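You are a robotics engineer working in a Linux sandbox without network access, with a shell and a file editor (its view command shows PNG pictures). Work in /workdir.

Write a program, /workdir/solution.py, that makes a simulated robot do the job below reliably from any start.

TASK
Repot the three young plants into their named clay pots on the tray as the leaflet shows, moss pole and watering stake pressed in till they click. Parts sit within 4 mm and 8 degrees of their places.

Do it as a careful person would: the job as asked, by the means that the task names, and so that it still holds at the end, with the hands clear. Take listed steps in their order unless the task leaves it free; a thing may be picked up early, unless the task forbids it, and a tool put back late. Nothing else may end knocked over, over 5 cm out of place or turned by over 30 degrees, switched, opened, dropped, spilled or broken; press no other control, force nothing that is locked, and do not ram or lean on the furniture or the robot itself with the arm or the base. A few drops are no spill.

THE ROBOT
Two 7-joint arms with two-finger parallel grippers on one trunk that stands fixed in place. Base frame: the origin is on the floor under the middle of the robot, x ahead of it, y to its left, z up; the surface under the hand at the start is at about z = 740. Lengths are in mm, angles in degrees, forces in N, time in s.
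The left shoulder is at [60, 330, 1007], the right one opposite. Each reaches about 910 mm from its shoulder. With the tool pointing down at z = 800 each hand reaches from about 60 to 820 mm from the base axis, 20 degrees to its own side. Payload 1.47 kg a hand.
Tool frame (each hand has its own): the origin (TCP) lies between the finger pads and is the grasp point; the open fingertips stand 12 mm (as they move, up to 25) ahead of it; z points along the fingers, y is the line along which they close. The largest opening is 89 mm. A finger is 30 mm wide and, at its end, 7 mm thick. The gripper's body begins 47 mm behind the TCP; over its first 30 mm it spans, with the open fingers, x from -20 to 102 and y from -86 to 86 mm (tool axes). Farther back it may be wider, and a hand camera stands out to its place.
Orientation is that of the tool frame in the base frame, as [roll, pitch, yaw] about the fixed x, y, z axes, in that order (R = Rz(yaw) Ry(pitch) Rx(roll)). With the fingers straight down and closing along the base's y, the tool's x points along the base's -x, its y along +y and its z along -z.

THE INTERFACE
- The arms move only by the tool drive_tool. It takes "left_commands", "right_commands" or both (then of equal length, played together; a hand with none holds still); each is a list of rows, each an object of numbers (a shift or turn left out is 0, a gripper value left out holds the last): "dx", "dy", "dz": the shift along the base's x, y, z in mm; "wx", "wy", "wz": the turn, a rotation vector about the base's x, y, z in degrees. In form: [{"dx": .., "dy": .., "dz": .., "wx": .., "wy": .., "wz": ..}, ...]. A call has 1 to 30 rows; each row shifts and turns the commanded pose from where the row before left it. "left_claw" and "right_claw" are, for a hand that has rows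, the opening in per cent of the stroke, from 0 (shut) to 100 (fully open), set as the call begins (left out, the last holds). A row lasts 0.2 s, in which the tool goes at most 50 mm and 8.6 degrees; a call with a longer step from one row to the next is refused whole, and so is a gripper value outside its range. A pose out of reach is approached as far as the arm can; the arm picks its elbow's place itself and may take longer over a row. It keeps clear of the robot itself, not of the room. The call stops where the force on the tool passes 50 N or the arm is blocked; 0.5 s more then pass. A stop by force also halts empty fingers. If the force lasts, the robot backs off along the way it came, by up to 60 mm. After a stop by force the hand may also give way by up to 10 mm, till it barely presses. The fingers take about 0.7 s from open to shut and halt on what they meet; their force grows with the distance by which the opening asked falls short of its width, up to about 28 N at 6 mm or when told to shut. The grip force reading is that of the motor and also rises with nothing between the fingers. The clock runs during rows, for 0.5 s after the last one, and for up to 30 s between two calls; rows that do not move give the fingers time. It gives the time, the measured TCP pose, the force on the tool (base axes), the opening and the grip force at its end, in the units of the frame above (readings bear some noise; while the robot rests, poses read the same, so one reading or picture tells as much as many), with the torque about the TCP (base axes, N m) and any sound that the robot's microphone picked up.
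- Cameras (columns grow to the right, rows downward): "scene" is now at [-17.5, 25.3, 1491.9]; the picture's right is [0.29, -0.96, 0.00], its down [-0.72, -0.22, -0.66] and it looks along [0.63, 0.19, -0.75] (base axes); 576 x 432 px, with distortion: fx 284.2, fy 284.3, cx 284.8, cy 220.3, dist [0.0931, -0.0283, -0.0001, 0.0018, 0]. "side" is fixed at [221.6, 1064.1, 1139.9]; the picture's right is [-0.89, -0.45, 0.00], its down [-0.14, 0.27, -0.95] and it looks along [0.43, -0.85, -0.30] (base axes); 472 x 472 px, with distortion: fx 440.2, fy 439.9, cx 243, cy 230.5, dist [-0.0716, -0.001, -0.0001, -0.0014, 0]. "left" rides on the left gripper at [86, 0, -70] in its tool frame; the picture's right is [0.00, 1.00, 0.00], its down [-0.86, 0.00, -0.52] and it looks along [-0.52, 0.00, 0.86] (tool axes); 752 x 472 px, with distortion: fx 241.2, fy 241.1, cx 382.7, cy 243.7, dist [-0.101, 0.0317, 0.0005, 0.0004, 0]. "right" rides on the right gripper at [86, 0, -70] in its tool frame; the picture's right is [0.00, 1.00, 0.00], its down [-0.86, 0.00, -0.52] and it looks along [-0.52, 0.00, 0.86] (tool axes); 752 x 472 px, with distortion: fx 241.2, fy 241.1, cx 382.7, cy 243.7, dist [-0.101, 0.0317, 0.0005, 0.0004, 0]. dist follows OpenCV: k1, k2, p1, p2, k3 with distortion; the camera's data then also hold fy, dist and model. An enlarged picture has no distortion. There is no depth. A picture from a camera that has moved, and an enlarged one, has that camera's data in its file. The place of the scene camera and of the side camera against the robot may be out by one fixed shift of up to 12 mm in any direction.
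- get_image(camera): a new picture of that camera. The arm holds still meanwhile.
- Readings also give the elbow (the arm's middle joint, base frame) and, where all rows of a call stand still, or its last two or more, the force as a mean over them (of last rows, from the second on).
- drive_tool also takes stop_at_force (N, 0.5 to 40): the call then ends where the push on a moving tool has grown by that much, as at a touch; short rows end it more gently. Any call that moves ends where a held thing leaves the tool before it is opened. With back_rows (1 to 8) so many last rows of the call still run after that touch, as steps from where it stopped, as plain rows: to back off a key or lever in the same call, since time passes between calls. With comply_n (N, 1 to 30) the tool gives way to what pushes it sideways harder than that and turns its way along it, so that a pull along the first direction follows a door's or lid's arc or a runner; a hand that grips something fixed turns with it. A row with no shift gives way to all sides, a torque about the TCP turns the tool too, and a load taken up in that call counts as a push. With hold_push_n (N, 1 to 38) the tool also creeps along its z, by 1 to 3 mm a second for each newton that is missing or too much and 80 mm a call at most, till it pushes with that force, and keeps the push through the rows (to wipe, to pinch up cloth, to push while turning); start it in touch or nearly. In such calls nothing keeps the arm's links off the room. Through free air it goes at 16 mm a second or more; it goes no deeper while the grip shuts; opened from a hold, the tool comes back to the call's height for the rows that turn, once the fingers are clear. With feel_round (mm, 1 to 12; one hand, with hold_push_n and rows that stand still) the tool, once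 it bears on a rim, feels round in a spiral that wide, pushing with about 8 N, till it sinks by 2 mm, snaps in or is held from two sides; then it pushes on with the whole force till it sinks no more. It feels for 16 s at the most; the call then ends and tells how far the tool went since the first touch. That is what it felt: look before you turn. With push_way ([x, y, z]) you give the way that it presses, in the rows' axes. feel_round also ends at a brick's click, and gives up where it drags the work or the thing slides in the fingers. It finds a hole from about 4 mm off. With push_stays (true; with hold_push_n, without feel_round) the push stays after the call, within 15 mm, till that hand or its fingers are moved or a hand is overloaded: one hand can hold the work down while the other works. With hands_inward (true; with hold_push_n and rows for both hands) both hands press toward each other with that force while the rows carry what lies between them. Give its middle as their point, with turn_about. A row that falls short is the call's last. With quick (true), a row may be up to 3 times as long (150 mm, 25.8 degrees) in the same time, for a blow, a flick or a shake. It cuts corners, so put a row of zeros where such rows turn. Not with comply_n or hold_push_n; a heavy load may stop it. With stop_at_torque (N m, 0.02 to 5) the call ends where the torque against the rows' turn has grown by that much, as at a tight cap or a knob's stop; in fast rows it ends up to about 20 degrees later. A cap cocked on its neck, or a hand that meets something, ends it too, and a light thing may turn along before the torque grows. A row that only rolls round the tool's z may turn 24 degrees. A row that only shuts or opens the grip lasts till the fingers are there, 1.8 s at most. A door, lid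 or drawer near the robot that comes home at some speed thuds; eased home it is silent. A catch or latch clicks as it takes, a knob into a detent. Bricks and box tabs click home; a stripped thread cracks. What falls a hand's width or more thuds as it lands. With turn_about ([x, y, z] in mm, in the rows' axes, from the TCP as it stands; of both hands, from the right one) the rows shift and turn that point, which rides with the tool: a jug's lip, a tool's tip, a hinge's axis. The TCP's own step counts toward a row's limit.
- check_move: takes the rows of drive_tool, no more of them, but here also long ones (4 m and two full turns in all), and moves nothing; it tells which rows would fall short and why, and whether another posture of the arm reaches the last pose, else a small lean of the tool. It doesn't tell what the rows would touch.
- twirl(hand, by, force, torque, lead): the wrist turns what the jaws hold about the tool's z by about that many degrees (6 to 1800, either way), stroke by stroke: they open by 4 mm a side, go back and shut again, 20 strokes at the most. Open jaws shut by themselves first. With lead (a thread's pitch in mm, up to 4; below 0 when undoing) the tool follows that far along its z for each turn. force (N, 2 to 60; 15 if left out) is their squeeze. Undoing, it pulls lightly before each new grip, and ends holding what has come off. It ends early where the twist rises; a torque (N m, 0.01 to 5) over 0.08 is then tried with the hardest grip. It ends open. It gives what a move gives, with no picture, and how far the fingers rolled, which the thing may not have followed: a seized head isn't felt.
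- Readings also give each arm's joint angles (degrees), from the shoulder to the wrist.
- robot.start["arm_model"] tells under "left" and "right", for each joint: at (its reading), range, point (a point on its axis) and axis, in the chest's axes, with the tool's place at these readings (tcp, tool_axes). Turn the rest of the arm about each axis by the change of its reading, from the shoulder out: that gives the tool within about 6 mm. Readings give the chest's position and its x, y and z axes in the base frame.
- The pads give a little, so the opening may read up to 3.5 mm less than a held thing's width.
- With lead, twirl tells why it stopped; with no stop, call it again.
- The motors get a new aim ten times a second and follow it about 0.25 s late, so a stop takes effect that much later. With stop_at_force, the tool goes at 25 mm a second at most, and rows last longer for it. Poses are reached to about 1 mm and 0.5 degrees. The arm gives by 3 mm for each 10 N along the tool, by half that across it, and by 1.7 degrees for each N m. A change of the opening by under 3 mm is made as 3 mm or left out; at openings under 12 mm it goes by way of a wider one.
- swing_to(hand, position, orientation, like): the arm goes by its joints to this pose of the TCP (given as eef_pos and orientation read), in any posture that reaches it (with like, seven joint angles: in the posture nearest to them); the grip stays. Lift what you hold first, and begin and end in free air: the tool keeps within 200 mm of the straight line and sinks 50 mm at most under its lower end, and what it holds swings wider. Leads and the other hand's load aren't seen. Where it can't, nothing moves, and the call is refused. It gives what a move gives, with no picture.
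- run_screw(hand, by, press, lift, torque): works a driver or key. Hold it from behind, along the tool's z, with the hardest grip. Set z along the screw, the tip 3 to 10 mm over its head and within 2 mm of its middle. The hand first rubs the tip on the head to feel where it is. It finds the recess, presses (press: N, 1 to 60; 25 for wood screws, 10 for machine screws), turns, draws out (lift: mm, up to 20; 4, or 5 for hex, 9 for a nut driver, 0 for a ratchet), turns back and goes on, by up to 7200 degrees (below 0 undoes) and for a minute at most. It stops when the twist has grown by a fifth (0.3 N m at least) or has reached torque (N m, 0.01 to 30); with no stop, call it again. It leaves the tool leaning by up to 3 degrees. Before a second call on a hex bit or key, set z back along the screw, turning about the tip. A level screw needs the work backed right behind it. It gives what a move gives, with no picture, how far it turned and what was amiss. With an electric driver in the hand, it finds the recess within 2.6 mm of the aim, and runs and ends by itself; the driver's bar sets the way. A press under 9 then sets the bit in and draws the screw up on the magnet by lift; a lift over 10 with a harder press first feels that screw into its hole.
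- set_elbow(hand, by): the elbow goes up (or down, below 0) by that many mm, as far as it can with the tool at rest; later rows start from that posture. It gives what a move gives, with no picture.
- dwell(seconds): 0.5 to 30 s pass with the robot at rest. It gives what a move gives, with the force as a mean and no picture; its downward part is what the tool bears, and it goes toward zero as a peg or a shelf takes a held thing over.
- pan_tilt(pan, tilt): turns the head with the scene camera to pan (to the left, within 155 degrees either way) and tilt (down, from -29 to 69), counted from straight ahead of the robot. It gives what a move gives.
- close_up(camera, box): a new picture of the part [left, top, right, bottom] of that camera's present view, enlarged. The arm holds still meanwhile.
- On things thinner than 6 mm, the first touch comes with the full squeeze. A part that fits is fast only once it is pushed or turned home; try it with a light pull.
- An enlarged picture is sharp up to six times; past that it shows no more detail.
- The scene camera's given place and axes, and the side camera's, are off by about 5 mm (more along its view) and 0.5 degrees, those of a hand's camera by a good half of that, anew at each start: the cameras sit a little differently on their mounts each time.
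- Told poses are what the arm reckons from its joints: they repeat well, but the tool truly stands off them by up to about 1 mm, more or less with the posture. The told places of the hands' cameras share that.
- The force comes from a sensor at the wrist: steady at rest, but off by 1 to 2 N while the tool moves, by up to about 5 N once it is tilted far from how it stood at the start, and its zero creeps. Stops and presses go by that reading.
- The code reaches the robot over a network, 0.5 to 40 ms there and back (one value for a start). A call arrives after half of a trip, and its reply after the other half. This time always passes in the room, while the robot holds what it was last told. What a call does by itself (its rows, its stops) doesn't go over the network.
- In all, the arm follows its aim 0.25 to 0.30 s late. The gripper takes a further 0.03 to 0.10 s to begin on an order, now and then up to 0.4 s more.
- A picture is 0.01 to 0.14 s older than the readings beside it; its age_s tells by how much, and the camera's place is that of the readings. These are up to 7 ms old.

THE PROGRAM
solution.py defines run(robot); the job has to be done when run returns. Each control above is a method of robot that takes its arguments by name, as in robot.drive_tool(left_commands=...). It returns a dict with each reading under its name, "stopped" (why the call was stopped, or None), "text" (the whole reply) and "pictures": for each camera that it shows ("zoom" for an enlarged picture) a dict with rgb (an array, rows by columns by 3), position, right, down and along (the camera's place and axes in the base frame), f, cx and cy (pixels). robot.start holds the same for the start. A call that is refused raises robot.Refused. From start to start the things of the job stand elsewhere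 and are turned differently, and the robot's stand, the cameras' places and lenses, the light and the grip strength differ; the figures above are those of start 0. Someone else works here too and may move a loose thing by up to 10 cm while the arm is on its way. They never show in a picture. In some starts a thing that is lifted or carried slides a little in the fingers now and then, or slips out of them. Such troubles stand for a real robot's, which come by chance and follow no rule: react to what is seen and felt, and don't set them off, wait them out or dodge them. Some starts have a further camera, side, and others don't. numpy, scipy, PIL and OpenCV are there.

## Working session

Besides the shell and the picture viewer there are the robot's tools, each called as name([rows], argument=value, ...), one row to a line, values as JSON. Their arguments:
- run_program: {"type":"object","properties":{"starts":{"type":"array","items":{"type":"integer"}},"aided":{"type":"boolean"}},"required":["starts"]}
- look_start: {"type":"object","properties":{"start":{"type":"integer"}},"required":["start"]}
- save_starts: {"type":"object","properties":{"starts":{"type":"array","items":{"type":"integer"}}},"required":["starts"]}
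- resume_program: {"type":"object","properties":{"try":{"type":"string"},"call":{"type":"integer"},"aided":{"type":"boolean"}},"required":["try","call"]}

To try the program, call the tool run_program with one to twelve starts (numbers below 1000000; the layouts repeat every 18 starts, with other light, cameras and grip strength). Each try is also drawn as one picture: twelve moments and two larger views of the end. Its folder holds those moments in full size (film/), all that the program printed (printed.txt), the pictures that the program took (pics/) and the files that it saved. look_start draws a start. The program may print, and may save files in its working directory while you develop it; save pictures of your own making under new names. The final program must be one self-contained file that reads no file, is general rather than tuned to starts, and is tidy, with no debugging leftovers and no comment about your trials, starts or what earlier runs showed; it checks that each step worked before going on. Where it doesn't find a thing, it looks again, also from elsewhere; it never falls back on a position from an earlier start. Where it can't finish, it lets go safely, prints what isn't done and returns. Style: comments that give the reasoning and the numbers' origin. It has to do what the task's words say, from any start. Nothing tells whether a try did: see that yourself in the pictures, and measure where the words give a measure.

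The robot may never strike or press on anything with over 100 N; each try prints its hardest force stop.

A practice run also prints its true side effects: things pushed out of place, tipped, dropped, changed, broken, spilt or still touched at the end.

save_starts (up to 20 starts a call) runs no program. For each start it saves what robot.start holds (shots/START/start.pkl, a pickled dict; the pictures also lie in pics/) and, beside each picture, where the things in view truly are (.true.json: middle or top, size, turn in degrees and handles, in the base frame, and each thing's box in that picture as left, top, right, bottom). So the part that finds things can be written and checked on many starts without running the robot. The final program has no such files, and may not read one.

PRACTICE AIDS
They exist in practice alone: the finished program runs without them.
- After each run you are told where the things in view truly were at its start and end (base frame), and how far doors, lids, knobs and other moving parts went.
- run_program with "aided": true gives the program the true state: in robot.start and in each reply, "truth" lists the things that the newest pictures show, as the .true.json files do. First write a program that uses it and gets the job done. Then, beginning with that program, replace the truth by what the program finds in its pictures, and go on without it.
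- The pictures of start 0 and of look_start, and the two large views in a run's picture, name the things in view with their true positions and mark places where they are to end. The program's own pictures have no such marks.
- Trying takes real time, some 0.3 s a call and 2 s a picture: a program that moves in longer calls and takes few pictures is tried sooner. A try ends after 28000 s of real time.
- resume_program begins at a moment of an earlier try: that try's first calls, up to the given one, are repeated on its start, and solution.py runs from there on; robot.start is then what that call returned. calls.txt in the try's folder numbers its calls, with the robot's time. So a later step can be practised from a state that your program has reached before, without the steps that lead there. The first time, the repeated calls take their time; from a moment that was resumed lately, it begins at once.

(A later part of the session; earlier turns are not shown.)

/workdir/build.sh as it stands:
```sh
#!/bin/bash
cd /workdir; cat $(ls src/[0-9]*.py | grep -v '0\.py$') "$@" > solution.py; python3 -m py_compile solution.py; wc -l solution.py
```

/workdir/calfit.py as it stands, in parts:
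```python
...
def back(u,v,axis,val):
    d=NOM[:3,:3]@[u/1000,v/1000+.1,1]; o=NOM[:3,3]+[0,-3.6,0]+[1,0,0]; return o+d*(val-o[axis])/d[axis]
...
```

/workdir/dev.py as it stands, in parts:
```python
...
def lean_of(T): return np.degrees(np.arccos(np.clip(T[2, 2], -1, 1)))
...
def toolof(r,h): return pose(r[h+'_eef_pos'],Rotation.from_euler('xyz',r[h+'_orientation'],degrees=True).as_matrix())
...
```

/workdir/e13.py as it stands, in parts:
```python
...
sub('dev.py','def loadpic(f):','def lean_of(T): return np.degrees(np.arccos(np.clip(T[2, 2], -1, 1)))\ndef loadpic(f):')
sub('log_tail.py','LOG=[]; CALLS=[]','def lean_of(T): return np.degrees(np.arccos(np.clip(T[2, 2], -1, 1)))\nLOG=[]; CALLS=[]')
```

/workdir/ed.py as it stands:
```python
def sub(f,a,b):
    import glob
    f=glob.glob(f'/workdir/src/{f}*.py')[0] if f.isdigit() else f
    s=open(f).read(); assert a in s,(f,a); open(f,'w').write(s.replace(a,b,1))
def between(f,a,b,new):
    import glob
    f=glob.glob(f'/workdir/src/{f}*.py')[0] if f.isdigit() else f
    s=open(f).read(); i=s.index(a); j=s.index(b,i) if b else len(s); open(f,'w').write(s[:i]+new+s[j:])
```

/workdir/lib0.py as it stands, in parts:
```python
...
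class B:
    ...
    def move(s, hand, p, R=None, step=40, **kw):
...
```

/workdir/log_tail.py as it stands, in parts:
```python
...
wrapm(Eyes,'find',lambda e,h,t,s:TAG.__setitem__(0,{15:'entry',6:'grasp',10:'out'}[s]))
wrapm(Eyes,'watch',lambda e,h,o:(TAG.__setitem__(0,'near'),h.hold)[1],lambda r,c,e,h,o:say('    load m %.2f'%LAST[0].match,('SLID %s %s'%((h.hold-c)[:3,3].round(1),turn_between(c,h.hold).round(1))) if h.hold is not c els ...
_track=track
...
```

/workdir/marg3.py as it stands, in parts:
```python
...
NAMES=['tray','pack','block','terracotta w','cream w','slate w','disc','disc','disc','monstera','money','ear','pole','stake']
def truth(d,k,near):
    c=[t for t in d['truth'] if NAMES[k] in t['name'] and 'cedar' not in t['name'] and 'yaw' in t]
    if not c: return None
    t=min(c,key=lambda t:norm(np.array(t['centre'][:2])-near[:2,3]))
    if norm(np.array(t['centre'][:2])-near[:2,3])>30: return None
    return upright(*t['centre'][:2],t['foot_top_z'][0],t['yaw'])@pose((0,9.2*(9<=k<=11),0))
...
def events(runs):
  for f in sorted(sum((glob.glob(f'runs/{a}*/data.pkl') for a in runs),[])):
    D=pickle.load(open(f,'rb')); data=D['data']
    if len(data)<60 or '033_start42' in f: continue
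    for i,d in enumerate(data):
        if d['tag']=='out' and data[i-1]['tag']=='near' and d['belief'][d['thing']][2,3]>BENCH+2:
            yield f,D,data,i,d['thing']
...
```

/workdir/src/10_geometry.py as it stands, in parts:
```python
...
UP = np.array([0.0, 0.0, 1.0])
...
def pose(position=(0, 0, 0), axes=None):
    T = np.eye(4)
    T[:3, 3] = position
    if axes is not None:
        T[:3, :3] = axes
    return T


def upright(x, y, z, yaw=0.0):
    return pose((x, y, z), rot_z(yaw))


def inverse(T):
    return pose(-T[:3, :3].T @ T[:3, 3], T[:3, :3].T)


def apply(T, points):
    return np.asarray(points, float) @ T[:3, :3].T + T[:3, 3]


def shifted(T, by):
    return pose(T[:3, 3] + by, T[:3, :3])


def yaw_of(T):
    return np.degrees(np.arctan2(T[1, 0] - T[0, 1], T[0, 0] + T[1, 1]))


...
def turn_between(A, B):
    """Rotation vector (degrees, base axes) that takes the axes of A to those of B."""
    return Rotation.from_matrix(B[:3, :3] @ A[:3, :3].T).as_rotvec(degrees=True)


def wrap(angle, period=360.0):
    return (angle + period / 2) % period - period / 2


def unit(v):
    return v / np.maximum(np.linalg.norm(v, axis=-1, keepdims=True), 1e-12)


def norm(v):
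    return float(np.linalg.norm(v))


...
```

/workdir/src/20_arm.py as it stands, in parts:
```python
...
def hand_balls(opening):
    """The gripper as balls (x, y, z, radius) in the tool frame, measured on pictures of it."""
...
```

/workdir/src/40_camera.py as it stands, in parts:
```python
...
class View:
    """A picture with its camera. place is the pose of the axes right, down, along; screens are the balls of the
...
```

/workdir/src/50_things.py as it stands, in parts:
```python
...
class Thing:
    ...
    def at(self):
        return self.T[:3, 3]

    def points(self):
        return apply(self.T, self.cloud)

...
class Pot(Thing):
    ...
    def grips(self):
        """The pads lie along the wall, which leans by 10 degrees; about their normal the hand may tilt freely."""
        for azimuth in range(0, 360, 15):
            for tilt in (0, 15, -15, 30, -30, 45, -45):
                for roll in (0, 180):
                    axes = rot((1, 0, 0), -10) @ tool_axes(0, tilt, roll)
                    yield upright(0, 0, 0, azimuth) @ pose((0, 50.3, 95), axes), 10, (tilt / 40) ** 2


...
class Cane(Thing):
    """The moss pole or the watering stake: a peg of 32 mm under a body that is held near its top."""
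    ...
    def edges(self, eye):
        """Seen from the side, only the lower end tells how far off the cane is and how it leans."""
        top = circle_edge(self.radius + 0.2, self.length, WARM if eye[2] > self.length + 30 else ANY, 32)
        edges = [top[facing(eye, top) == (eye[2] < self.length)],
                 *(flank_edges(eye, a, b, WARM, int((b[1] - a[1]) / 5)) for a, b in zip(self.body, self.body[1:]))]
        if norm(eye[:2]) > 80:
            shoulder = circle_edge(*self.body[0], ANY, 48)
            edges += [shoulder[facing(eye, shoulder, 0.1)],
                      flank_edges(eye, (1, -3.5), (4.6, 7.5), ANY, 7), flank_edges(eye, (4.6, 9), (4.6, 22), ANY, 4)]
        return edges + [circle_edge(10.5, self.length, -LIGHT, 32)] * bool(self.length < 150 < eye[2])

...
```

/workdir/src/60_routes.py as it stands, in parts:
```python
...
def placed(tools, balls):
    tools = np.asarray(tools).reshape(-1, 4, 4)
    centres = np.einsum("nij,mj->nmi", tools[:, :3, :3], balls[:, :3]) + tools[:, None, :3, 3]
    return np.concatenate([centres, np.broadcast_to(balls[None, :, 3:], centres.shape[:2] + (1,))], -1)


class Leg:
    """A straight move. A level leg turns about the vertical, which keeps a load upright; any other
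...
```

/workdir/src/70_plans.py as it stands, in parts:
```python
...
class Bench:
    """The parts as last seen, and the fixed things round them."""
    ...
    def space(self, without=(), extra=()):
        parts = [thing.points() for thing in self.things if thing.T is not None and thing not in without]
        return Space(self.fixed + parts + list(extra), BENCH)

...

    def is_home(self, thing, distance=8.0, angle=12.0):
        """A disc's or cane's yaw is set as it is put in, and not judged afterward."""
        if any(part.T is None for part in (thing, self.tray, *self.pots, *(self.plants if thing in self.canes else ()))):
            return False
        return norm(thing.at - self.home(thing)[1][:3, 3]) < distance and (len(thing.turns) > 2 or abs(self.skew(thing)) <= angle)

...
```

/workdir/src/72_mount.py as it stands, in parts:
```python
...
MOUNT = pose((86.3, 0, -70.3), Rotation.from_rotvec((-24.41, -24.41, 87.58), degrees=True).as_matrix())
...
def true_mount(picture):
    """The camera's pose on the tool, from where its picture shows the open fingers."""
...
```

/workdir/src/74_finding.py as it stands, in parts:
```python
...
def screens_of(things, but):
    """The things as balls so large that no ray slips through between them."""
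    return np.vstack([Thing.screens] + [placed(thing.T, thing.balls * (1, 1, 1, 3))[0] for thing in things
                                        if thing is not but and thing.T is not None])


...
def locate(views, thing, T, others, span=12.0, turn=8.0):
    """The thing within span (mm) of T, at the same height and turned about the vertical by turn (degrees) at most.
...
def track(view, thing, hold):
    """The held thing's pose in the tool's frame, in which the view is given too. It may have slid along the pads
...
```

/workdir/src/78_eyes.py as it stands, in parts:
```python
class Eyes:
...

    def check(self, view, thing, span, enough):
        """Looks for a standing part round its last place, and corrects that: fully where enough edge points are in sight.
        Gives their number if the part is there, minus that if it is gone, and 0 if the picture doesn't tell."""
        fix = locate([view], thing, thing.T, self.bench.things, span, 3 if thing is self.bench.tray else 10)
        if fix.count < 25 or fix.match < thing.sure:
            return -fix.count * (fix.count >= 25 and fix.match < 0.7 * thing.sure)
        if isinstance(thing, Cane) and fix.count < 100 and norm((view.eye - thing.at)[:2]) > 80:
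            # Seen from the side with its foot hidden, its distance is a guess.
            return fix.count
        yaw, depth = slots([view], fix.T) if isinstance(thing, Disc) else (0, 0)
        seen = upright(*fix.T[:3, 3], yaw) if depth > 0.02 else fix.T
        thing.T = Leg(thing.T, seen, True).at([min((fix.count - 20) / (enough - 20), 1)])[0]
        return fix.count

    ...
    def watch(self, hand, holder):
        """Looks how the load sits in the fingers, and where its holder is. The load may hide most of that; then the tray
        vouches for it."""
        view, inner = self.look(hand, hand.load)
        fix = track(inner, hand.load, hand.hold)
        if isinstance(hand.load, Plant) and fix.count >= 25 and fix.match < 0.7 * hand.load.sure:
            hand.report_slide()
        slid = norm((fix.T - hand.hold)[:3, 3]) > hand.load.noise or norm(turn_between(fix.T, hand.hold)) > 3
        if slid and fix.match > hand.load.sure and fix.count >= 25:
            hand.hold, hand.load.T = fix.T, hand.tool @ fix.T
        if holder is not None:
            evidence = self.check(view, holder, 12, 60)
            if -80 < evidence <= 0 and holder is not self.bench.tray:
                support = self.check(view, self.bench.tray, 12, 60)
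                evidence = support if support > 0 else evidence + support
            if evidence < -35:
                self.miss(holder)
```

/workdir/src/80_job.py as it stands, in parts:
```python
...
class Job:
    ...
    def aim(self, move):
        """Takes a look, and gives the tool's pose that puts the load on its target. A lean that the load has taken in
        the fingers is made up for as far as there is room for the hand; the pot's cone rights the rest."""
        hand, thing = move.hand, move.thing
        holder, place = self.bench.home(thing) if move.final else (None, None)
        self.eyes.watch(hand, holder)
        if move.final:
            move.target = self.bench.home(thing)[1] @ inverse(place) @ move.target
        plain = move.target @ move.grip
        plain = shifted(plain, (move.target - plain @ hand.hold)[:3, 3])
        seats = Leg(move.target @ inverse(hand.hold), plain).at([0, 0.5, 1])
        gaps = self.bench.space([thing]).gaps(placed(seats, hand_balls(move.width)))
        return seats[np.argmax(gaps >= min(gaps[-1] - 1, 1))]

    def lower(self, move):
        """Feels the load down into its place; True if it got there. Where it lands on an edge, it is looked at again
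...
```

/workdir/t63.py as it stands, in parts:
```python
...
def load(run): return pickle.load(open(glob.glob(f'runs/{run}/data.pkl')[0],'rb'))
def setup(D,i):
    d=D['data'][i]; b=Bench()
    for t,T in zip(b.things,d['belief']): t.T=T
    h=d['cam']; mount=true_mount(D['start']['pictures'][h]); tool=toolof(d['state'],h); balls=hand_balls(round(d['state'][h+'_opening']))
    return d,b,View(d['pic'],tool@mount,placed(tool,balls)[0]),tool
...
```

```bash
cd /workdir && cat > marg7.py <<'E'
from marg3 import *
R=pickle.load(open('near0.pkl','rb'))+pickle.load(open('near1.pkl','rb'))
B=Bench(); BB={9:(.5,-.4),10:(-.1,.86),11:(.1,-.36)}
def ideal(T,k):
    T=upright(*T[:3,3],-90+wrap(yaw_of(T)+90,180)); j=k%3 if k<12 else 2*(k-12)
    P=T@pose((135.*(j-1),0,0))@upright(0,0,0,110*(j==2))
    return apply(P,np.array([0,22.*(k>11),0]))[:2]
rms=lambda e:np.sqrt((np.array(e)**2).mean(0))
def sim(keep,support,lim=2.5):
    E=defaultdict(list)
    for f,rows in R:
        mine={}
        for i,r in enumerate(rows[:-1]):
            for m in (0,3,4,5,9,11):
                prev=rows[i-1] if i else None
                if r['belief'][m] is None: continue
                if m not in mine or (prev['belief'][m] is None or not np.allclose(prev['belief'][m],r['belief'][m])) and not (prev['fx'] and m in prev['fx']): mine[m]=r['belief'][m]
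            if r['fx']:
                h=r['fx']['h']; k=r['k']
                for m in {h,0}:
                    T,mt,n=r['fx'][m]; t=B.things[m]
                    if m!=h and not (support=='all' or support=='old' and not np.allclose(rows[i+1]['belief'][0],r['belief'][0])): continue
                    if n<25 or mt<t.sure: continue
                    share=min((n-20)/40,1); d=np.linalg.norm(apply(T,t.cloud)-apply(mine[m],t.cloud),axis=1).mean()
                    kk=keep[0 if m==0 else 1 if m<6 else 2]
                    mine[m]=Leg(mine[m],T,True).at([share*(1-kk*min(1,lim/max(d,1e-6)))])[0]
                if rows[i+1]['tag']=='out':
                    tr=r['truth']; Th=tr[h]
                    if Th is None or tr[0] is None: continue
                    if h in BB: Th=Th@pose((*BB[h],0))
                    seat=(lambda T:ideal(T,k)) if k<6 else lambda T:apply(T,np.array([0,22.*(k>11),0]))[:2]
                    g='pot' if k<6 else 'disc' if k<9 else NAMES[k]
                    E[g].append([seat(mine[h])-seat(Th),ideal(mine[0],k)-ideal(tr[0],k),(seat(mine[h])+ideal(mine[0],k))/2-ideal(tr[0],k),(seat(mine[h])+ideal(mine[0],k))/2-seat(Th)])
    print(keep,support,' '.join('%s %s'%(g[:3],np.linalg.norm(rms(E[g]),axis=1).round(2).tolist()) for g in E))
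sim((0,0,0),'old'); sim((0,0,0),'none')
for k in (.5,.65,.8): sim((k,k,k),'none')
sim((.65,)*3,'old'); sim((.8,)*3,'all'); sim((.65,)*3,'none',4)
E
python3 marg7.py
```

```text
(0, 0, 0) old pot [1.12, 1.12, 1.12, 1.12] dis [0.9, 1.13, 1.1, 1.02] ear [1.18, 1.21, 1.33, 0.97] mon [1.02, 1.06, 1.01, 1.05] mon [0.81, 1.5, 1.14, 1.29] pol [1.98, 1.5, 1.72, 1.94] sta [1.8, 1.56, 1.56, 1.67]
(0, 0, 0) none pot [1.12, 1.12, 1.12, 1.12] dis [0.9, 1.13, 1.1, 1.02] ear [1.18, 1.21, 1.33, 0.97] mon [1.02, 1.06, 1.01, 1.05] mon [0.81, 1.11, 1.06, 1.11] pol [1.98, 1.13, 1.53, 1.75] sta [1.8, 1.17, 1.6, 1.52]
(0.5, 0.5, 0.5) none pot [1.3, 1.3, 1.3, 1.3] dis [0.81, 1.01, 1.15, 0.95] ear [0.94, 1.11, 1.25, 0.96] mon [0.95, 0.92, 1.04, 1.03] mon [0.76, 0.98, 1.18, 0.95] pol [1.47, 0.98, 1.46, 1.59] sta [1.61, 1.05, 1.45, 1.56]
(0.65, 0.65, 0.65) none pot [1.48, 1.48, 1.48, 1.48] dis [0.82, 1.13, 1.25, 0.97] ear [0.8, 1.23, 1.29, 0.97] mon [0.96, 1.05, 1.13, 1.06] mon [0.8, 1.1, 1.3, 0.93] pol [1.33, 1.1, 1.51, 1.57] sta [1.57, 1.17, 1.43, 1.65]
(0.8, 0.8, 0.8) none pot [1.73, 1.73, 1.73, 1.73] dis [0.9, 1.38, 1.4, 1.04] ear [0.72, 1.47, 1.4, 1.03] mon [1.03, 1.32, 1.28, 1.15] mon [0.88, 1.36, 1.46, 0.96] pol [1.22, 1.36, 1.61, 1.6] sta [1.57, 1.42, 1.45, 1.8]
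(0.65, 0.65, 0.65) old pot [1.48, 1.48, 1.48, 1.48] dis [0.82, 1.13, 1.25, 0.97] ear [0.8, 1.23, 1.29, 0.97] mon [0.96, 1.05, 1.13, 1.06] mon [0.8, 1.3, 1.26, 1.08] pol [1.33, 1.28, 1.53, 1.72] sta [1.57, 1.36, 1.39, 1.67]
(0.8, 0.8, 0.8) all pot [1.73, 1.73, 1.73, 1.73] dis [0.9, 1.18, 1.31, 0.99] ear [0.72, 1.19, 1.25, 1.0] mon [1.03, 1.11, 1.18, 1.09] mon [0.88, 1.42, 1.39, 1.08] pol [1.22, 1.39, 1.58, 1.66] sta [1.57, 1.27, 1.34, 1.83]
(0.65, 0.65, 0.65) none pot [1.53, 1.53, 1.53, 1.53] dis [0.83, 1.16, 1.26, 0.97] ear [0.8, 1.26, 1.3, 0.97] mon [0.96, 1.08, 1.15, 1.06] mon [0.8, 1.14, 1.31, 0.94] pol [1.31, 1.14, 1.52, 1.58] sta [1.55, 1.2, 1.42, 1.66]
```

```bash
cd /workdir && cat > marg8.py <<'E'
from marg3 import *
out=[]
BB={9:(.5,-.4),10:(-.1,.86),11:(.1,-.36)}
for f,D,data,i,k in list(events(['033','040','041']))[int(sys.argv[1])::2] if 0 else events(sys.argv[2:]):
    if k<6: continue
    d,b,view,tool=setup(D,i-1); t=b.things[k]; hand=d['cam']; hold=d['load'][hand=='right'][1]
    j=i
    while data[j]['tag']!='lift': j-=1
    hold0=data[j]['load'][hand=='right'][1]
    mount=true_mount(D['start']['pictures'][hand]); balls=hand_balls(round(d['state'][hand+'_opening']))
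    inner=View(d['pic'],mount,np.vstack([balls,placed(inverse(tool),screens_of(b.things,t))[0]]))
    fx=track(inner,t,hold)
    c=[x for x in d['truth'] if NAMES[k] in x['name'] and 'yaw' in x and norm(np.array(x['centre'][:2])-t.at[:2])<30]
    if not c: continue
    c=min(c,key=lambda x:norm(np.array(x['centre'])-t.at))
    out.append(dict(f=f,k=k,tool=tool,hold0=hold0,hold=hold,fx=tuple(fx),c=c))
pickle.dump(out,open(f'load{sys.argv[1]}.pkl','wb'))
E
time (timeout 570 python3 marg8.py 0 033 040_start4 & timeout 570 python3 marg8.py 1 040_start5 041; wait)
cat > marg9.py <<'E'
from marg3 import *
R=pickle.load(open('load0.pkl','rb'))+pickle.load(open('load1.pkl','rb'))
C={6:(0,0,15),9:(-.5,-8.8,112),10:(.1,-10.06,108),11:(-.1,-8.84,124),12:(0,0,111),13:(0,0,62)}
rms=lambda e:np.sqrt((np.array(e)**2).mean(0))
for k in C:
    rs=[r for r in R if r['k']==k or k==6 and r['k']<9]; c=np.array(C[k],float)
    e=np.array([[apply(r['tool']@H,c)-r['c']['centre'] for H in(r['hold0'],r['hold'],r['fx'][0])] for r in rs])[...,:2]
    # in the frame of the closing axis
    y=np.array([unit(r['tool'][:2,1]) for r in rs]); u=np.stack([(e*y[:,None]).sum(-1),e[...,0]*y[:,None,1]-e[...,1]*y[:,None,0]],-1)
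    print(NAMES[k],len(rs),'(along closing, across)','grasp',u[:,0].mean(0),rms(u[:,0]),'used',rms(u[:,1]),'track',u[:,2].mean(0),rms(u[:,2]),'mix',rms((u[:,0]+u[:,2])/2),'tilt',np.bincount([int(r['c']['tilt']) for r in rs]))
E
python3 marg9.py
```

```text
disc 90 (along closing, across) grasp [-0.   0.3] [0.5 0.6] used [0.5 0.9] track [-0.1  0. ] [0.6 0.8] mix [0.6 0.6] tilt [83  7]
monstera 30 (along closing, across) grasp [-0.1  0.4] [0.8 1.3] used [0.8 0.7] track [ 0.6 -0.2] [0.8 0.7] mix [0.6 0.8] tilt [16 14]
money 30 (along closing, across) grasp [-0.  -0.1] [0.5 0.7] used [0.5 0.8] track [ 0.2 -0. ] [0.8 0.8] mix [0.6 0.7] tilt [22  7  1]
ear 30 (along closing, across) grasp [ 0.3 -1. ] [0.5 1.7] used [0.5 1.7] track [-0.1 -0.4] [0.6 0.8] mix [0.5 1.2] tilt [25  5]
pole 30 (along closing, across) grasp [-0.1  1.9] [0.7 3.4] used [0.7 1.7] track [-0.   1.3] [0.7 1.6] mix [0.6 2.2] tilt [15 12  3]
stake 30 (along closing, across) grasp [-0.  -0.3] [0.6 1.3] used [0.6 1.3] track [ 0.1 -1. ] [0.6 1.3] mix [0.6 1.1] tilt [22  6  1  1]
real	1m17.581s
user	2m17.855s
sys	0m7.739s
```

```bash
cd /workdir && cat > marg9b.py <<'E'
from marg3 import *
R=pickle.load(open('load0.pkl','rb'))+pickle.load(open('load1.pkl','rb'))
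C={12:(0,0,111),13:(0,0,62)}
for k in C:
    c=np.array(C[k],float); print(NAMES[k])
    for r in sorted([r for r in R if r['k']==k],key=lambda r:(round(lean_of(r['tool'])/10),r['tool'][2,0]>0)):
        T=r['tool']@r['fx'][0]; eye=(r['tool']@MOUNT)[:3,3]; u=unit((T[:3,3]-eye)*(1,1,0)); e=apply(T,c)-r['c']['centre']; U=r['tool']@r['hold']
        print('  tilt %3d %s'%(180-lean_of(r['tool']),'t' if r['tool'][2,0]>0 else ' '),'away %4.1f z %4.1f'%(e@u,e[2]),'lean away track %4.1f used %4.1f true %d'%(np.degrees(T[:3,2]@u),np.degrees(U[:3,2]@u),r['c']['tilt']),'m%.2f/%d'%r['fx'][1:],'dist',norm((T[:3,3]-eye)[:2]).round())
E
python3 marg9b.py
```

```text
poleTraceback (most recent call last):
  File "/workdir/marg9b.py", line 8, in <module>
    print('  tilt %3d %s'%(180-lean_of(r['tool']),'t' if r['tool'][2,0]>0 else ' '),'away %4.1f z %4.1f'%(e@u,e[2]),'lean away track %4.1f used %4.1f true %d'%(np.degrees(T[:3,2]@u),np.degrees(U[:3,2]@u),r['c']['tilt']),'m%.2f/%d'%r['fx'][1:],'dist',norm((T[:3,3]-eye)[:2]).round())
                                                                                                                                                                                                                                                          ^^^^^^^^^^^^^^^^^^^^^^^^^^^^^
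AttributeError: 'float' object has no attribute 'round'
```

```bash
cd /workdir && sed -i "s/norm((T\[:3,3\]-eye)\[:2\]).round()/round(norm((T[:3,3]-eye)[:2]))/" marg9b.py && python3 marg9b.py
```

```text
pole
  tilt  45   away  0.0 z  0.3 lean away track  0.1 used  0.0 true 0 m0.87/103 dist 112
  tilt  46   away  0.6 z -0.3 lean away track  0.1 used  0.1 true 2 m0.95/61 dist 116
  tilt  45   away  1.7 z -1.2 lean away track  0.4 used  0.4 true 0 m0.86/80 dist 112
  tilt  46   away -0.3 z -1.6 lean away track -0.2 used -0.2 true 1 m0.88/81 dist 108
  tilt  46   away  1.2 z -0.4 lean away track -0.5 used -0.5 true 2 m0.93/100 dist 117
  tilt  45   away  0.5 z -1.3 lean away track -0.0 used -0.1 true 1 m0.84/70 dist 118
  tilt  45   away -0.6 z -0.3 lean away track -0.0 used  0.0 true 0 m0.91/78 dist 115
  tilt  45   away  1.5 z -0.4 lean away track -0.1 used -0.0 true 0 m0.87/100 dist 115
  tilt  48   away  2.2 z -1.0 lean away track -0.1 used -0.1 true 0 m0.81/71 dist 114
  tilt  46   away  2.9 z -0.1 lean away track  0.2 used  0.2 true 1 m0.88/76 dist 115
  tilt  45   away  0.7 z -1.4 lean away track -0.1 used -0.2 true 1 m0.91/74 dist 112
  tilt  46   away  0.7 z -0.5 lean away track -0.8 used -0.1 true 1 m0.91/100 dist 118
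  tilt  45   away -0.9 z -1.3 lean away track  0.1 used  0.1 true 1 m0.95/78 dist 108
  tilt  45   away  2.3 z -0.7 lean away track  0.1 used  0.1 true 0 m0.87/72 dist 114
  tilt  46   away  2.6 z -0.2 lean away track -0.3 used -0.3 true 1 m0.90/73 dist 114
  tilt  45   away  1.1 z -1.1 lean away track -0.9 used -0.5 true 1 m0.90/94 dist 116
  tilt  45   away  0.2 z -0.9 lean away track -0.2 used -0.2 true 0 m0.91/79 dist 114
  tilt  45   away  0.6 z -0.1 lean away track -0.1 used -0.1 true 0 m0.84/72 dist 115
  tilt  45   away  2.2 z -0.7 lean away track -0.3 used -0.3 true 0 m0.85/83 dist 116
  tilt  45   away  1.4 z -0.7 lean away track  0.4 used  0.4 true 0 m0.88/64 dist 111
  tilt  45   away  2.0 z -0.7 lean away track -0.1 used -0.1 true 1 m0.89/73 dist 122
  tilt  45   away -0.3 z -0.6 lean away track  0.1 used  0.1 true 0 m0.87/75 dist 114
  tilt  47   away  2.7 z -0.7 lean away track -0.4 used -0.4 true 2 m0.96/77 dist 116
  tilt  43   away  2.8 z -2.0 lean away track  0.5 used  0.5 true 1 m0.82/72 dist 114
  tilt  44   away  0.7 z -0.0 lean away track  0.1 used  0.2 true 0 m0.89/98 dist 113
  tilt  44   away  1.4 z -0.4 lean away track  0.1 used  0.1 true 0 m0.95/83 dist 116
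  tilt  44   away  2.0 z -0.9 lean away track -0.2 used -0.2 true 1 m0.85/74 dist 116
  tilt  44   away  2.8 z -0.0 lean away track  0.1 used  0.1 true 1 m0.84/85 dist 117
  tilt  44   away  2.1 z  0.0 lean away track  0.0 used  0.3 true 0 m0.89/94 dist 115
  tilt  44   away  0.7 z -0.7 lean away track  0.0 used  0.0 true 0 m0.89/75 dist 115
stake
  tilt  75   away -0.9 z -1.8 lean away track -0.1 used -0.1 true 1 m0.96/92 dist 95
  tilt  74   away -0.2 z -0.3 lean away track -0.2 used  0.0 true 0 m0.98/94 dist 92
  tilt  74   away  0.4 z -0.4 lean away track  1.0 used  0.0 true 2 m0.94/92 dist 97
  tilt  74   away -1.3 z -0.8 lean away track  0.5 used  0.1 true 0 m0.97/93 dist 93
  tilt  30   away -1.9 z -0.6 lean away track -2.5 used -0.1 true 0 m0.97/94 dist 116
  tilt  30   away -1.6 z -0.0 lean away track -2.0 used  0.1 true 1 m0.96/94 dist 113
  tilt  30   away -0.3 z -0.9 lean away track -1.9 used -0.3 true 0 m0.93/94 dist 114
  tilt  30   away -1.1 z -0.7 lean away track -1.4 used  0.0 true 0 m0.94/94 dist 114
  tilt  29   away -1.2 z -0.1 lean away track -1.8 used  0.0 true 0 m0.93/94 dist 114
  tilt  30   away  0.8 z -1.3 lean away track -0.2 used -0.2 true 0 m0.92/95 dist 114
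  tilt  29   away -0.4 z -0.7 lean away track -1.7 used  0.3 true 1 m0.96/95 dist 114
  tilt  30   away  0.1 z -0.2 lean away track  0.0 used  0.0 true 0 m0.99/94 dist 113
  tilt  30   away -1.0 z  0.2 lean away track -1.9 used -0.3 true 0 m0.98/94 dist 114
  tilt  29   away -1.3 z -0.0 lean away track -1.4 used -0.0 true 0 m0.98/95 dist 112
  tilt  27   away -1.6 z -0.3 lean away track  0.8 used -0.3 true 3 m0.96/95 dist 108
  tilt  15   away -1.7 z  2.1 lean away track -0.2 used -0.2 true 0 m0.90/127 dist 101
  tilt  15   away -2.1 z -0.7 lean away track  0.1 used -0.2 true 0 m0.90/126 dist 103
  tilt  15   away -0.6 z  0.1 lean away track  0.1 used  0.2 true 0 m0.93/126 dist 103
  tilt  15   away -0.4 z  1.1 lean away track -0.7 used -0.3 true 0 m0.94/127 dist 103
  tilt  15   away -0.5 z  1.1 lean away track -0.1 used -0.0 true 0 m0.93/126 dist 102
  tilt  15   away -1.0 z  0.6 lean away track -0.1 used -0.2 true 1 m0.89/126 dist 103
  tilt  15   away -1.7 z  0.5 lean away track -0.4 used -0.1 true 0 m0.90/127 dist 103
  tilt  15   away -1.6 z -0.6 lean away track -0.0 used -0.1 true 1 m0.90/126 dist 102
  tilt  15   away -1.3 z  0.9 lean away track -0.7 used -0.1 true 0 m0.92/126 dist 102
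  tilt  15   away -1.3 z  0.1 lean away track -0.5 used -0.3 true 0 m0.94/126 dist 103
  tilt  15   away -1.2 z  1.2 lean away track -0.2 used  0.2 true 0 m0.92/126 dist 100
  tilt  14   away -2.1 z  1.9 lean away track -0.3 used  0.3 true 0 m0.92/126 dist 100
  tilt  14   away -2.1 z -0.8 lean away track  0.3 used  0.1 true 0 m0.90/126 dist 102
  tilt  14   away -0.9 z  0.5 lean away track -0.7 used -0.0 true 1 m0.90/127 dist 102
  tilt  14   away -1.1 z -0.1 lean away track -0.3 used -0.1 true 0 m0.94/127 dist 103
```

```bash
cd /workdir && cat > marg10.py <<'E'
from marg3 import *
if not os.path.exists('canes.pkl'):
    out=[]
    for f,D,data,i,k in events(['033','040','041']):
        if k<12: continue
        d=data[i-1]; c=[x for x in d['truth'] if NAMES[k] in x['name'] and 'yaw' in x]
        if c: out.append((k,d,true_mount(D['start']['pictures'][d['cam']]),c[0]))
    pickle.dump(out,open('canes.pkl','wb'))
R=[]
for k,d,mount,c in pickle.load(open('canes.pkl','rb')):
    b=Bench()
    for t,T in zip(b.things,d['belief']): t.T=T
    hand=d['cam']; tool=toolof(d['state'],hand); balls=hand_balls(round(d['state'][hand+'_opening']))
    R.append((k,View(d['pic'],mount,np.vstack([balls,placed(inverse(tool),screens_of(b.things,b.things[k]))[0]])),tool,d['load'][hand=='right'][1],c))
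def test(k,body):
    t=Cane('x',body,0); E=defaultdict(list)
    for kk,v,tool,hold,c in R:
        if kk!=k: continue
        fx=track(v,t,hold); T=tool@fx.T; u=unit((T[:3,3]-(tool@MOUNT)[:3,3])*(1,1,0)); e=apply(T,np.array([0,0,t.length/2]))-c['centre']
        E[round((180-lean_of(tool))/15)*15].append((e@u,e[2],np.degrees(T[:3,2]@u),10*fx.match))
    print(body,' | '.join('%d: %s %s'%(g,np.mean(E[g],0),np.std(E[g],0)) for g in sorted(E)),flush=True)
if sys.argv[1]=='p':
    for r in (12.3,12.15,12.0): test(12,[(r,35),(r,222)])
else:
    for a,b in((8,14),(8.1,14.15),(8.2,14),(8,14.25)): test(13,[(a,32),(a,76),(b,94),(b,124)])
E
python3 marg10.py p; python3 marg10.py s
```

```text
[(12.3, 35), (12.3, 222)] 45: [ 1.3 -0.7 -0.1  8.9] [1.1 0.5 0.3 0.4]
[(12.15, 35), (12.15, 222)] 45: [ 0.2 -0.9 -0.2  8.8] [1.1 0.6 0.4 0.4]
[(12.0, 35), (12.0, 222)] 45: [-0.9 -1.1 -0.2  8.8] [1.3 0.6 0.5 0.4]
[(8, 32), (8, 76), (14, 94), (14, 124)] 15: [-1.3  0.5 -0.2  9.2] [0.6 0.9 0.3 0.2] | 30: [-0.9 -0.4 -1.3  9.6] [0.8 0.4 1.  0.2] | 75: [-0.5 -0.8  0.3  9.6] [0.6 0.6 0.5 0.1]
[(8.1, 32), (8.1, 76), (14.15, 94), (14.15, 124)] 15: [-1.2  0.5 -0.2  9.2] [0.6 0.8 0.3 0.2] | 30: [-0.6 -0.4 -1.   9.6] [0.7 0.4 0.9 0.2] | 75: [-0.3 -0.8  0.2  9.6] [0.7 0.6 0.5 0.1]
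[(8.2, 32), (8.2, 76), (14, 94), (14, 124)] 15: [-1.   0.4 -0.3  9.2] [0.6 0.9 0.5 0.2] | 30: [-0.5 -0.4 -1.   9.5] [0.7 0.4 1.  0.2] | 75: [-0.2 -0.8 -0.1  9.7] [0.7 0.6 0.7 0.2]
[(8, 32), (8, 76), (14.25, 94), (14.25, 124)] 15: [-1.4  0.6 -0.3  9.2] [0.6 0.8 0.3 0.2] | 30: [-0.9 -0.4 -1.1  9.6] [0.7 0.4 1.  0.2] | 75: [-0.3 -0.9  0.4  9.6] [0.6 0.6 0.5 0.1]
```

```bash
cd /workdir && cat > marg11.py <<'E'
from marg3 import *
R=pickle.load(open('load0.pkl','rb'))+pickle.load(open('load1.pkl','rb'))
BB={9:(.5,-.4),10:(-.1,.86),11:(.1,-.36)}
F={}
for f,D,data,i,k in events(['033','040','041']):
    if k<6: continue
    o=data[i]; To=truth(o,k,o['belief'][k])
    if To is not None: F[f,k]=(To@pose((*BB.get(k,(0,0)),0)),o['belief'][k],data[i+1]['belief'][k])
pickle.dump(F,open('finals.pkl','wb'))
E
python3 marg11.py; cat > marg12.py <<'E'
from marg3 import *
R=pickle.load(open('load0.pkl','rb'))+pickle.load(open('load1.pkl','rb')); F=pickle.load(open('finals.pkl','rb'))
rms=lambda e:np.sqrt((np.array(e)**2).sum(-1).mean())
for k,zs in ((6,(0,20)),(9,(0,50,100)),(10,(0,50,100)),(11,(0,50,100)),(12,(0,100)),(13,(0,60))):
    rs=[r for r in R if (r['k']==k or k==6 and r['k']<9) and (r['f'],r['k']) in F]
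    y=np.array([(F[r['f'],r['k']][0]-F[r['f'],r['k']][1])[:2,3] for r in rs]); y2=np.array([(F[r['f'],r['k']][0]-F[r['f'],r['k']][2])[:2,3] for r in rs])
    print(NAMES[k],len(rs),'final-belief',y.mean(0),'%.2f'%rms(y),'after out look',y2.mean(0),'%.2f'%rms(y2))
    for z in zs:
        x=np.array([(apply(r['tool']@r['fx'][0],z*UP)-apply(r['tool']@r['hold'],z*UP))[:2] for r in rs])
        print('    z',z,'x rms %.2f'%rms(x),'slope %.2f'%((x*y).sum()/(x*x).sum()),['%.2f'%rms(y-w*x) for w in (0,.3,.5,.75,1)])
E
python3 marg12.py
```

```text
disc 90 final-belief [0.4 0.1] 1.27 after out look [ 0.1 -0.3] 1.08
    z 0 x rms 0.88 slope 0.46 ['1.27', '1.22', '1.21', '1.23', '1.30']
    z 20 x rms 0.88 slope 0.46 ['1.27', '1.22', '1.21', '1.23', '1.30']
monstera 30 final-belief [-0.8  0.1] 1.56 after out look [ 0.5 -0.3] 1.15
    z 0 x rms 1.87 slope 0.24 ['1.56', '1.50', '1.57', '1.77', '2.06']
    z 50 x rms 1.32 slope 0.29 ['1.56', '1.51', '1.54', '1.63', '1.78']
    z 100 x rms 0.85 slope 0.21 ['1.56', '1.55', '1.57', '1.61', '1.69']
money 30 final-belief [-0.2  0.7] 1.32 after out look [0.  0.1] 1.11
    z 0 x rms 2.52 slope 0.01 ['1.32', '1.50', '1.80', '2.28', '2.82']
    z 50 x rms 1.68 slope 0.03 ['1.32', '1.39', '1.54', '1.79', '2.10']
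    z 100 x rms 1.01 slope 0.09 ['1.32', '1.33', '1.38', '1.48', '1.61']
ear 30 final-belief [ 0.4 -0.7] 1.58 after out look [ 0.8 -1. ] 1.87
    z 0 x rms 1.22 slope 0.76 ['1.58', '1.39', '1.32', '1.28', '1.31']
    z 50 x rms 1.13 slope 0.97 ['1.58', '1.36', '1.25', '1.16', '1.13']
    z 100 x rms 1.20 slope 0.94 ['1.58', '1.34', '1.22', '1.12', '1.10']
pole 30 final-belief [-2.5  0.8] 3.46 after out look [-2.5  0.8] 3.46
    z 0 x rms 1.24 slope -0.48 ['3.46', '3.55', '3.62', '3.74', '3.88']
    z 100 x rms 1.13 slope -0.44 ['3.46', '3.53', '3.59', '3.68', '3.79']
stake 30 final-belief [-1.2  0.2] 1.77 after out look [-0.1  0. ] 1.48
    z 0 x rms 1.38 slope 0.33 ['1.77', '1.71', '1.72', '1.80', '1.94']
    z 60 x rms 1.13 slope 0.89 ['1.77', '1.60', '1.52', '1.46', '1.46']
```

```bash
cd /workdir && sed -i 's/if k<6: continue/if k>=6: continue/; s/load{sys/potload{sys/' marg8.py && sed -i 's/if k<6: continue/pass/' marg11.py && (timeout 570 python3 marg8.py 0 033 040_start4 & timeout 570 python3 marg8.py 1 040_start5 041; wait) && python3 marg11.py && cat > marg13.py <<'E'
from marg3 import *
R=pickle.load(open('potload0.pkl','rb'))+pickle.load(open('potload1.pkl','rb')); F=pickle.load(open('finals.pkl','rb'))
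rms=lambda e:np.sqrt((np.array(e)**2).sum(-1).mean())
rs=[r for r in R if (r['f'],r['k']) in F]
y=np.array([(F[r['f'],r['k']][0]-F[r['f'],r['k']][1])[:2,3] for r in rs]); y2=np.array([(F[r['f'],r['k']][0]-F[r['f'],r['k']][2])[:2,3] for r in rs])
print(len(rs),'final-belief',y.mean(0),'%.2f'%rms(y),'after out look',y2.mean(0),'%.2f'%rms(y2))
ax=np.array([unit(((r['tool']@r['hold'])[:3,3]-r['tool'][:3,3])[:2]) for r in rs]); print('radial (from grip to centre)',(y*ax).sum(1).mean().round(2),(y*ax).sum(1).std().round(2),'tangential',np.cross(ax,y).mean().round(2),np.cross(ax,y).std().round(2))
for z in (0,50,100):
    x=np.array([(apply(r['tool']@r['fx'][0],z*UP)-apply(r['tool']@r['hold'],z*UP))[:2] for r in rs])
    print('    z',z,'x rms %.2f'%rms(x),'slope %.2f'%((x*y).sum()/(x*x).sum()),['%.2f'%rms(y-w*x) for w in (0,.3,.5,.75,1)])
for r,a,b in list(zip(rs,ax,y))[::4]: print(r['k'],'tilt',round(180-lean_of(r['tool'])),'true lean',r['c']['tilt'],'rad %.1f tan %.1f'%(a@b,np.cross(a,b)), 'held rad %.1f'%((np.array(r['c']['centre'])-apply(r['tool']@r['hold'],50*UP))[:2]@a))
E
python3 marg13.py 2>&1 | grep -v -i -e deprec -e '^  print' -e '^  ax' -e '^  for'
```

```text
90 final-belief [-0.6 -0. ] 1.64 after out look [-0.1 -0.1] 1.17
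radial (from grip to centre) -0.96 1.06 tangential 0.01 0.81
    z 0 x rms 1.35 slope 0.58 ['1.64', '1.49', '1.45', '1.46', '1.55']
    z 50 x rms 1.31 slope 0.57 ['1.64', '1.50', '1.47', '1.48', '1.57']
    z 100 x rms 1.29 slope 0.54 ['1.64', '1.52', '1.49', '1.51', '1.60']
3 tilt 10 true lean 0 rad -0.1 tan 0.1 held rad -0.3
4 tilt 10 true lean 1 rad -1.9 tan -0.0 held rad -1.6
5 tilt 18 true lean 3 rad 2.5 tan -0.6 held rad 1.9
3 tilt 10 true lean 1 rad -1.0 tan -0.5 held rad -0.7
4 tilt 10 true lean 1 rad -0.3 tan -1.0 held rad -0.3
5 tilt 10 true lean 1 rad -2.2 tan -0.4 held rad -1.7
3 tilt 10 true lean 1 rad -1.1 tan -1.1 held rad -0.7
4 tilt 10 true lean 0 rad -1.1 tan 0.3 held rad -0.6
5 tilt 10 true lean 1 rad -2.1 tan 0.3 held rad -1.4
3 tilt 10 true lean 1 rad -1.0 tan 0.7 held rad -0.9
4 tilt 10 true lean 1 rad -1.2 tan 0.4 held rad -0.8
5 tilt 10 true lean 0 rad -0.8 tan -0.8 held rad -0.7
3 tilt 10 true lean 1 rad -2.1 tan -0.3 held rad -0.9
4 tilt 10 true lean 1 rad -0.1 tan 0.8 held rad -0.2
5 tilt 18 true lean 3 rad 0.5 tan 1.2 held rad 1.1
3 tilt 10 true lean 0 rad -0.6 tan 0.2 held rad 0.1
4 tilt 10 true lean 1 rad -0.7 tan -0.1 held rad -1.3
5 tilt 10 true lean 0 rad -0.8 tan 0.2 held rad -0.7
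3 tilt 10 true lean 1 rad -0.9 tan -0.6 held rad -0.8
4 tilt 10 true lean 1 rad -1.3 tan 1.0 held rad -0.9
5 tilt 10 true lean 1 rad -1.6 tan 1.1 held rad -1.1
3 tilt 10 true lean 1 rad -0.3 tan 1.7 held rad -0.9
4 tilt 10 true lean 1 rad -0.6 tan 0.6 held rad -0.6
```

```bash
cd /workdir && cat >> marg13.py <<'E'
x=np.array([(r['tool']@r['fx'][0]@inverse(r['hold']))[:2,3]-r['tool'][:2,3] for r in rs]); same=np.array([np.allclose(r['hold'],r['hold0']) for r in rs])
print('unslid',same.sum(),'track radial',(x*ax).sum(1)[same].mean(),'final radial',(y*ax).sum(1)[same].mean(),'slid',(y*ax).sum(1)[~same].mean())
for b in (0,.5,.8,1.1): print(b,['%.2f'%rms(y-(w*x-(1-w)*b*ax*same[:,None])) for w in (0,.3,.55,.75)])
E
python3 marg13.py 2>&1 | tail -5
```

```text
unslid 86 track radial -0.7434215932935725 final radial -1.099383030947721 slid 2.0745307153619206
0 ['1.64', '1.52', '1.48', '1.51']
0.5 ['1.37', '1.35', '1.40', '1.47']
0.8 ['1.27', '1.29', '1.36', '1.45']
1.1 ['1.24', '1.25', '1.33', '1.44']
```

```bash
cd /workdir && python3 - <<'E'
from ed import *
sub('70','[(12.3, 35), (12.3, 222)]','[(12.15, 35), (12.15, 222)]')
sub('70','[(8, 32), (8, 76), (14, 94), (14, 124)]','[(8.25, 32), (8.25, 76), (14.1, 94), (14.1, 124)]')
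sub('50','self.radius + 0.2','self.radius + 0.25')
sub('50','pose((0, 50.3, 95), axes)','pose((0, 49.4, 95), axes)')
sub('70','''    def is_home(self''','''    def due(self, thing):
        """The thing's pose if all the parts under it sat exactly in their places."""
        holder, place = self.home(thing)
        if holder in self.plants:
            return self.due(holder) @ inverse(holder.T) @ place
        return shifted(place, (self.due(holder) - holder.T)[:3, 3]) if holder in self.pots else place

    def is_home(self''')
between('78','    def check(','        fix = locate([view], thing, thing.T','''    def check(self, view, thing, span, enough, doubt=0.0):
        """Looks for a standing part round its last place, and corrects that: fully where enough edge points are in sight.
        A picture may err by 2.5 mm; the share doubt of that much is not believed. Gives the number of those points
        if the part is there, minus that if it is gone, and 0 if the picture doesn't tell."""
''')
sub('78','''        thing.T = Leg(thing.T, seen, True).at([min((fix.count - 20) / (enough - 20), 1)])[0]
''','''        change = np.linalg.norm(apply(seen, thing.cloud) - thing.points(), axis=1).mean()
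        share = min((fix.count - 20) / (enough - 20), 1) * (1 - doubt * 2.5 / max(change, 2.5))
        thing.T = Leg(thing.T, seen, True).at([share])[0]
''')
between('78','        slid = norm((fix.T - hand.hold)','                evidence = support if','''        if fix.match > hand.load.sure and fix.count >= 25:
            slid = norm((fix.T - hand.hold)[:3, 3]) > hand.load.noise or norm(turn_between(fix.T, hand.hold)) > 3
            # Of a change that may be mere noise, each picture adds a third of the shift between the pads.
            hand.hold = fix.T if slid else shifted(hand.hold, (fix.T @ inverse(hand.hold))[:3, 3] / 3)
            hand.load.T = hand.tool @ hand.hold
        if holder is not None:
            evidence = self.check(view, holder, 12, 60, 0.25 if holder is self.bench.tray else 0.5)
            if -80 < evidence <= 0 and holder is not self.bench.tray:
                support = self.check(view, self.bench.tray, 12, 60, 1.0)
''')
between('80','        self.eyes.watch(hand, holder)','        gaps = self.bench.space([thing])','''        self.eyes.watch(hand, holder)
        target = move.target
        if move.final:
            home = self.bench.home(thing)[1]
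            move.target = home @ inverse(place) @ move.target
            # Each part has 2 to 3 mm of play in its holder. That would add up, so half of the holder's error is taken back.
            target = shifted(move.target, np.clip((self.bench.due(thing) - home)[:3, 3] / 2, -1.7, 1.7))
        plain = shifted(target @ move.grip, (target - target @ move.grip @ hand.hold)[:3, 3])
        seats = Leg(target @ inverse(hand.hold), plain).at([0, 0.5, 1])
''')
sub('log_tail.py',"if h.hold is not c else ''","if norm((h.hold-c)[:3,3])>1.5 or norm(turn_between(c,h.hold))>.1 else ''")
E
./build.sh log_tail.py; grep -n 'class Leg' -A28 src/60_routes.py | cut -c1-150; grep -n "def aim" -A22 src/80_job.py; time python3 t10.py 3 2>&1 | tail -5 | cut -c1-200
```

```text
2312 solution.py
30:class Leg:
31-    """A straight move. A level leg turns about the vertical, which keeps a load upright; any other
32-    turns the fingers' direction the short way and rolls about it. laps adds whole turns."""
33-
34-    def __init__(self, start, end, level=False, laps=0):
35-        self.start, self.end, self.level, self.laps = start, end, level, laps
36-        A, B = start[:3, :3], end[:3, :3]
37-        self.axis = UP if level else A[:, 2]
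38-        moved = B @ A.T @ self.axis
39-        cross = np.cross(self.axis, moved)
40-        self.swing = unit(cross) * np.arctan2(norm(cross), self.axis @ moved)
41-        rest = Rotation.from_rotvec(-self.swing).as_matrix() @ B @ A.T
42-        self.twist = Rotation.from_matrix(rest).as_rotvec() @ self.axis + 2 * np.pi * laps
43-        self.length = norm(end[:3, 3] - start[:3, 3])
44-        self.angle = np.degrees(np.hypot(self.twist, norm(self.swing)))
45-
46-    def at(self, shares):
47-        shares = np.asarray(shares, float)[:, None]
48-        turn = Rotation.from_rotvec(shares * self.swing) * Rotation.from_rotvec(shares * self.twist * self.axis)
49-        tools = np.tile(np.eye(4), (len(shares), 1, 1))
50-        tools[:, :3, :3] = turn.as_matrix() @ self.start[:3, :3]
51-        tools[:, :3, 3] = self.start[:3, 3] + shares * (self.end[:3, 3] - self.start[:3, 3])
52-        return tools
53-
54-    def steps(self, shift=14.0, turn=4.0):
55-        count = int(max(1, np.ceil(self.length / shift), np.ceil(self.angle / turn)))
56-        return self.at(np.arange(1, count + 1) / count)
57-
58-    def paced(self, shift, turn):
116:    def aim(self, move):
117-        """Takes a look, and gives the tool's pose that puts the load on its target. A lean that the load has taken in
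118-        the fingers is made up for as far as there is room for the hand; the pot's cone rights the rest."""
119-        hand, thing = move.hand, move.thing
120-        holder, place = self.bench.home(thing) if move.final else (None, None)
121-        self.eyes.watch(hand, holder)
122-        target = move.target
123-        if move.final:
124-            home = self.bench.home(thing)[1]
125-            move.target = home @ inverse(place) @ move.target
126-            # Each part has 2 to 3 mm of play in its holder. That would add up, so half of the holder's error is taken back.
127-            target = shifted(move.target, np.clip((self.bench.due(thing) - home)[:3, 3] / 2, -1.7, 1.7))
128-        plain = shifted(target @ move.grip, (target - target @ move.grip @ hand.hold)[:3, 3])
129-        seats = Leg(target @ inverse(hand.hold), plain).at([0, 0.5, 1])
130-        gaps = self.bench.space([thing]).gaps(placed(seats, hand_balls(move.width)))
131-        return seats[np.argmax(gaps >= min(gaps[-1] - 1, 1))]
132-
133-    def lower(self, move):
134-        """Feels the load down into its place; True if it got there. Where it lands on an edge, it is looked at again
135-        and tried a little aside."""
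136-        hand, thing = move.hand, move.thing
137-        above, lift = hand.tool, thing.lift_at(move.target)
138-        blocked = False
start 3  terr L60/10 ;  crea L90/10 ;  slat L3/18 ;  drai L0/8 ;  drai L90/16 ;  drai R120/16 ;  elep L-21/72 STOP;  elep L-81/60 ;  mone R45/75 STOP;  mone L45/75 ;  mons R45/75 STOP;  mons L-90/45 S
   cpu 119 t 613
real	1m59.778s
user	1m59.230s
sys	0m0.258s
```

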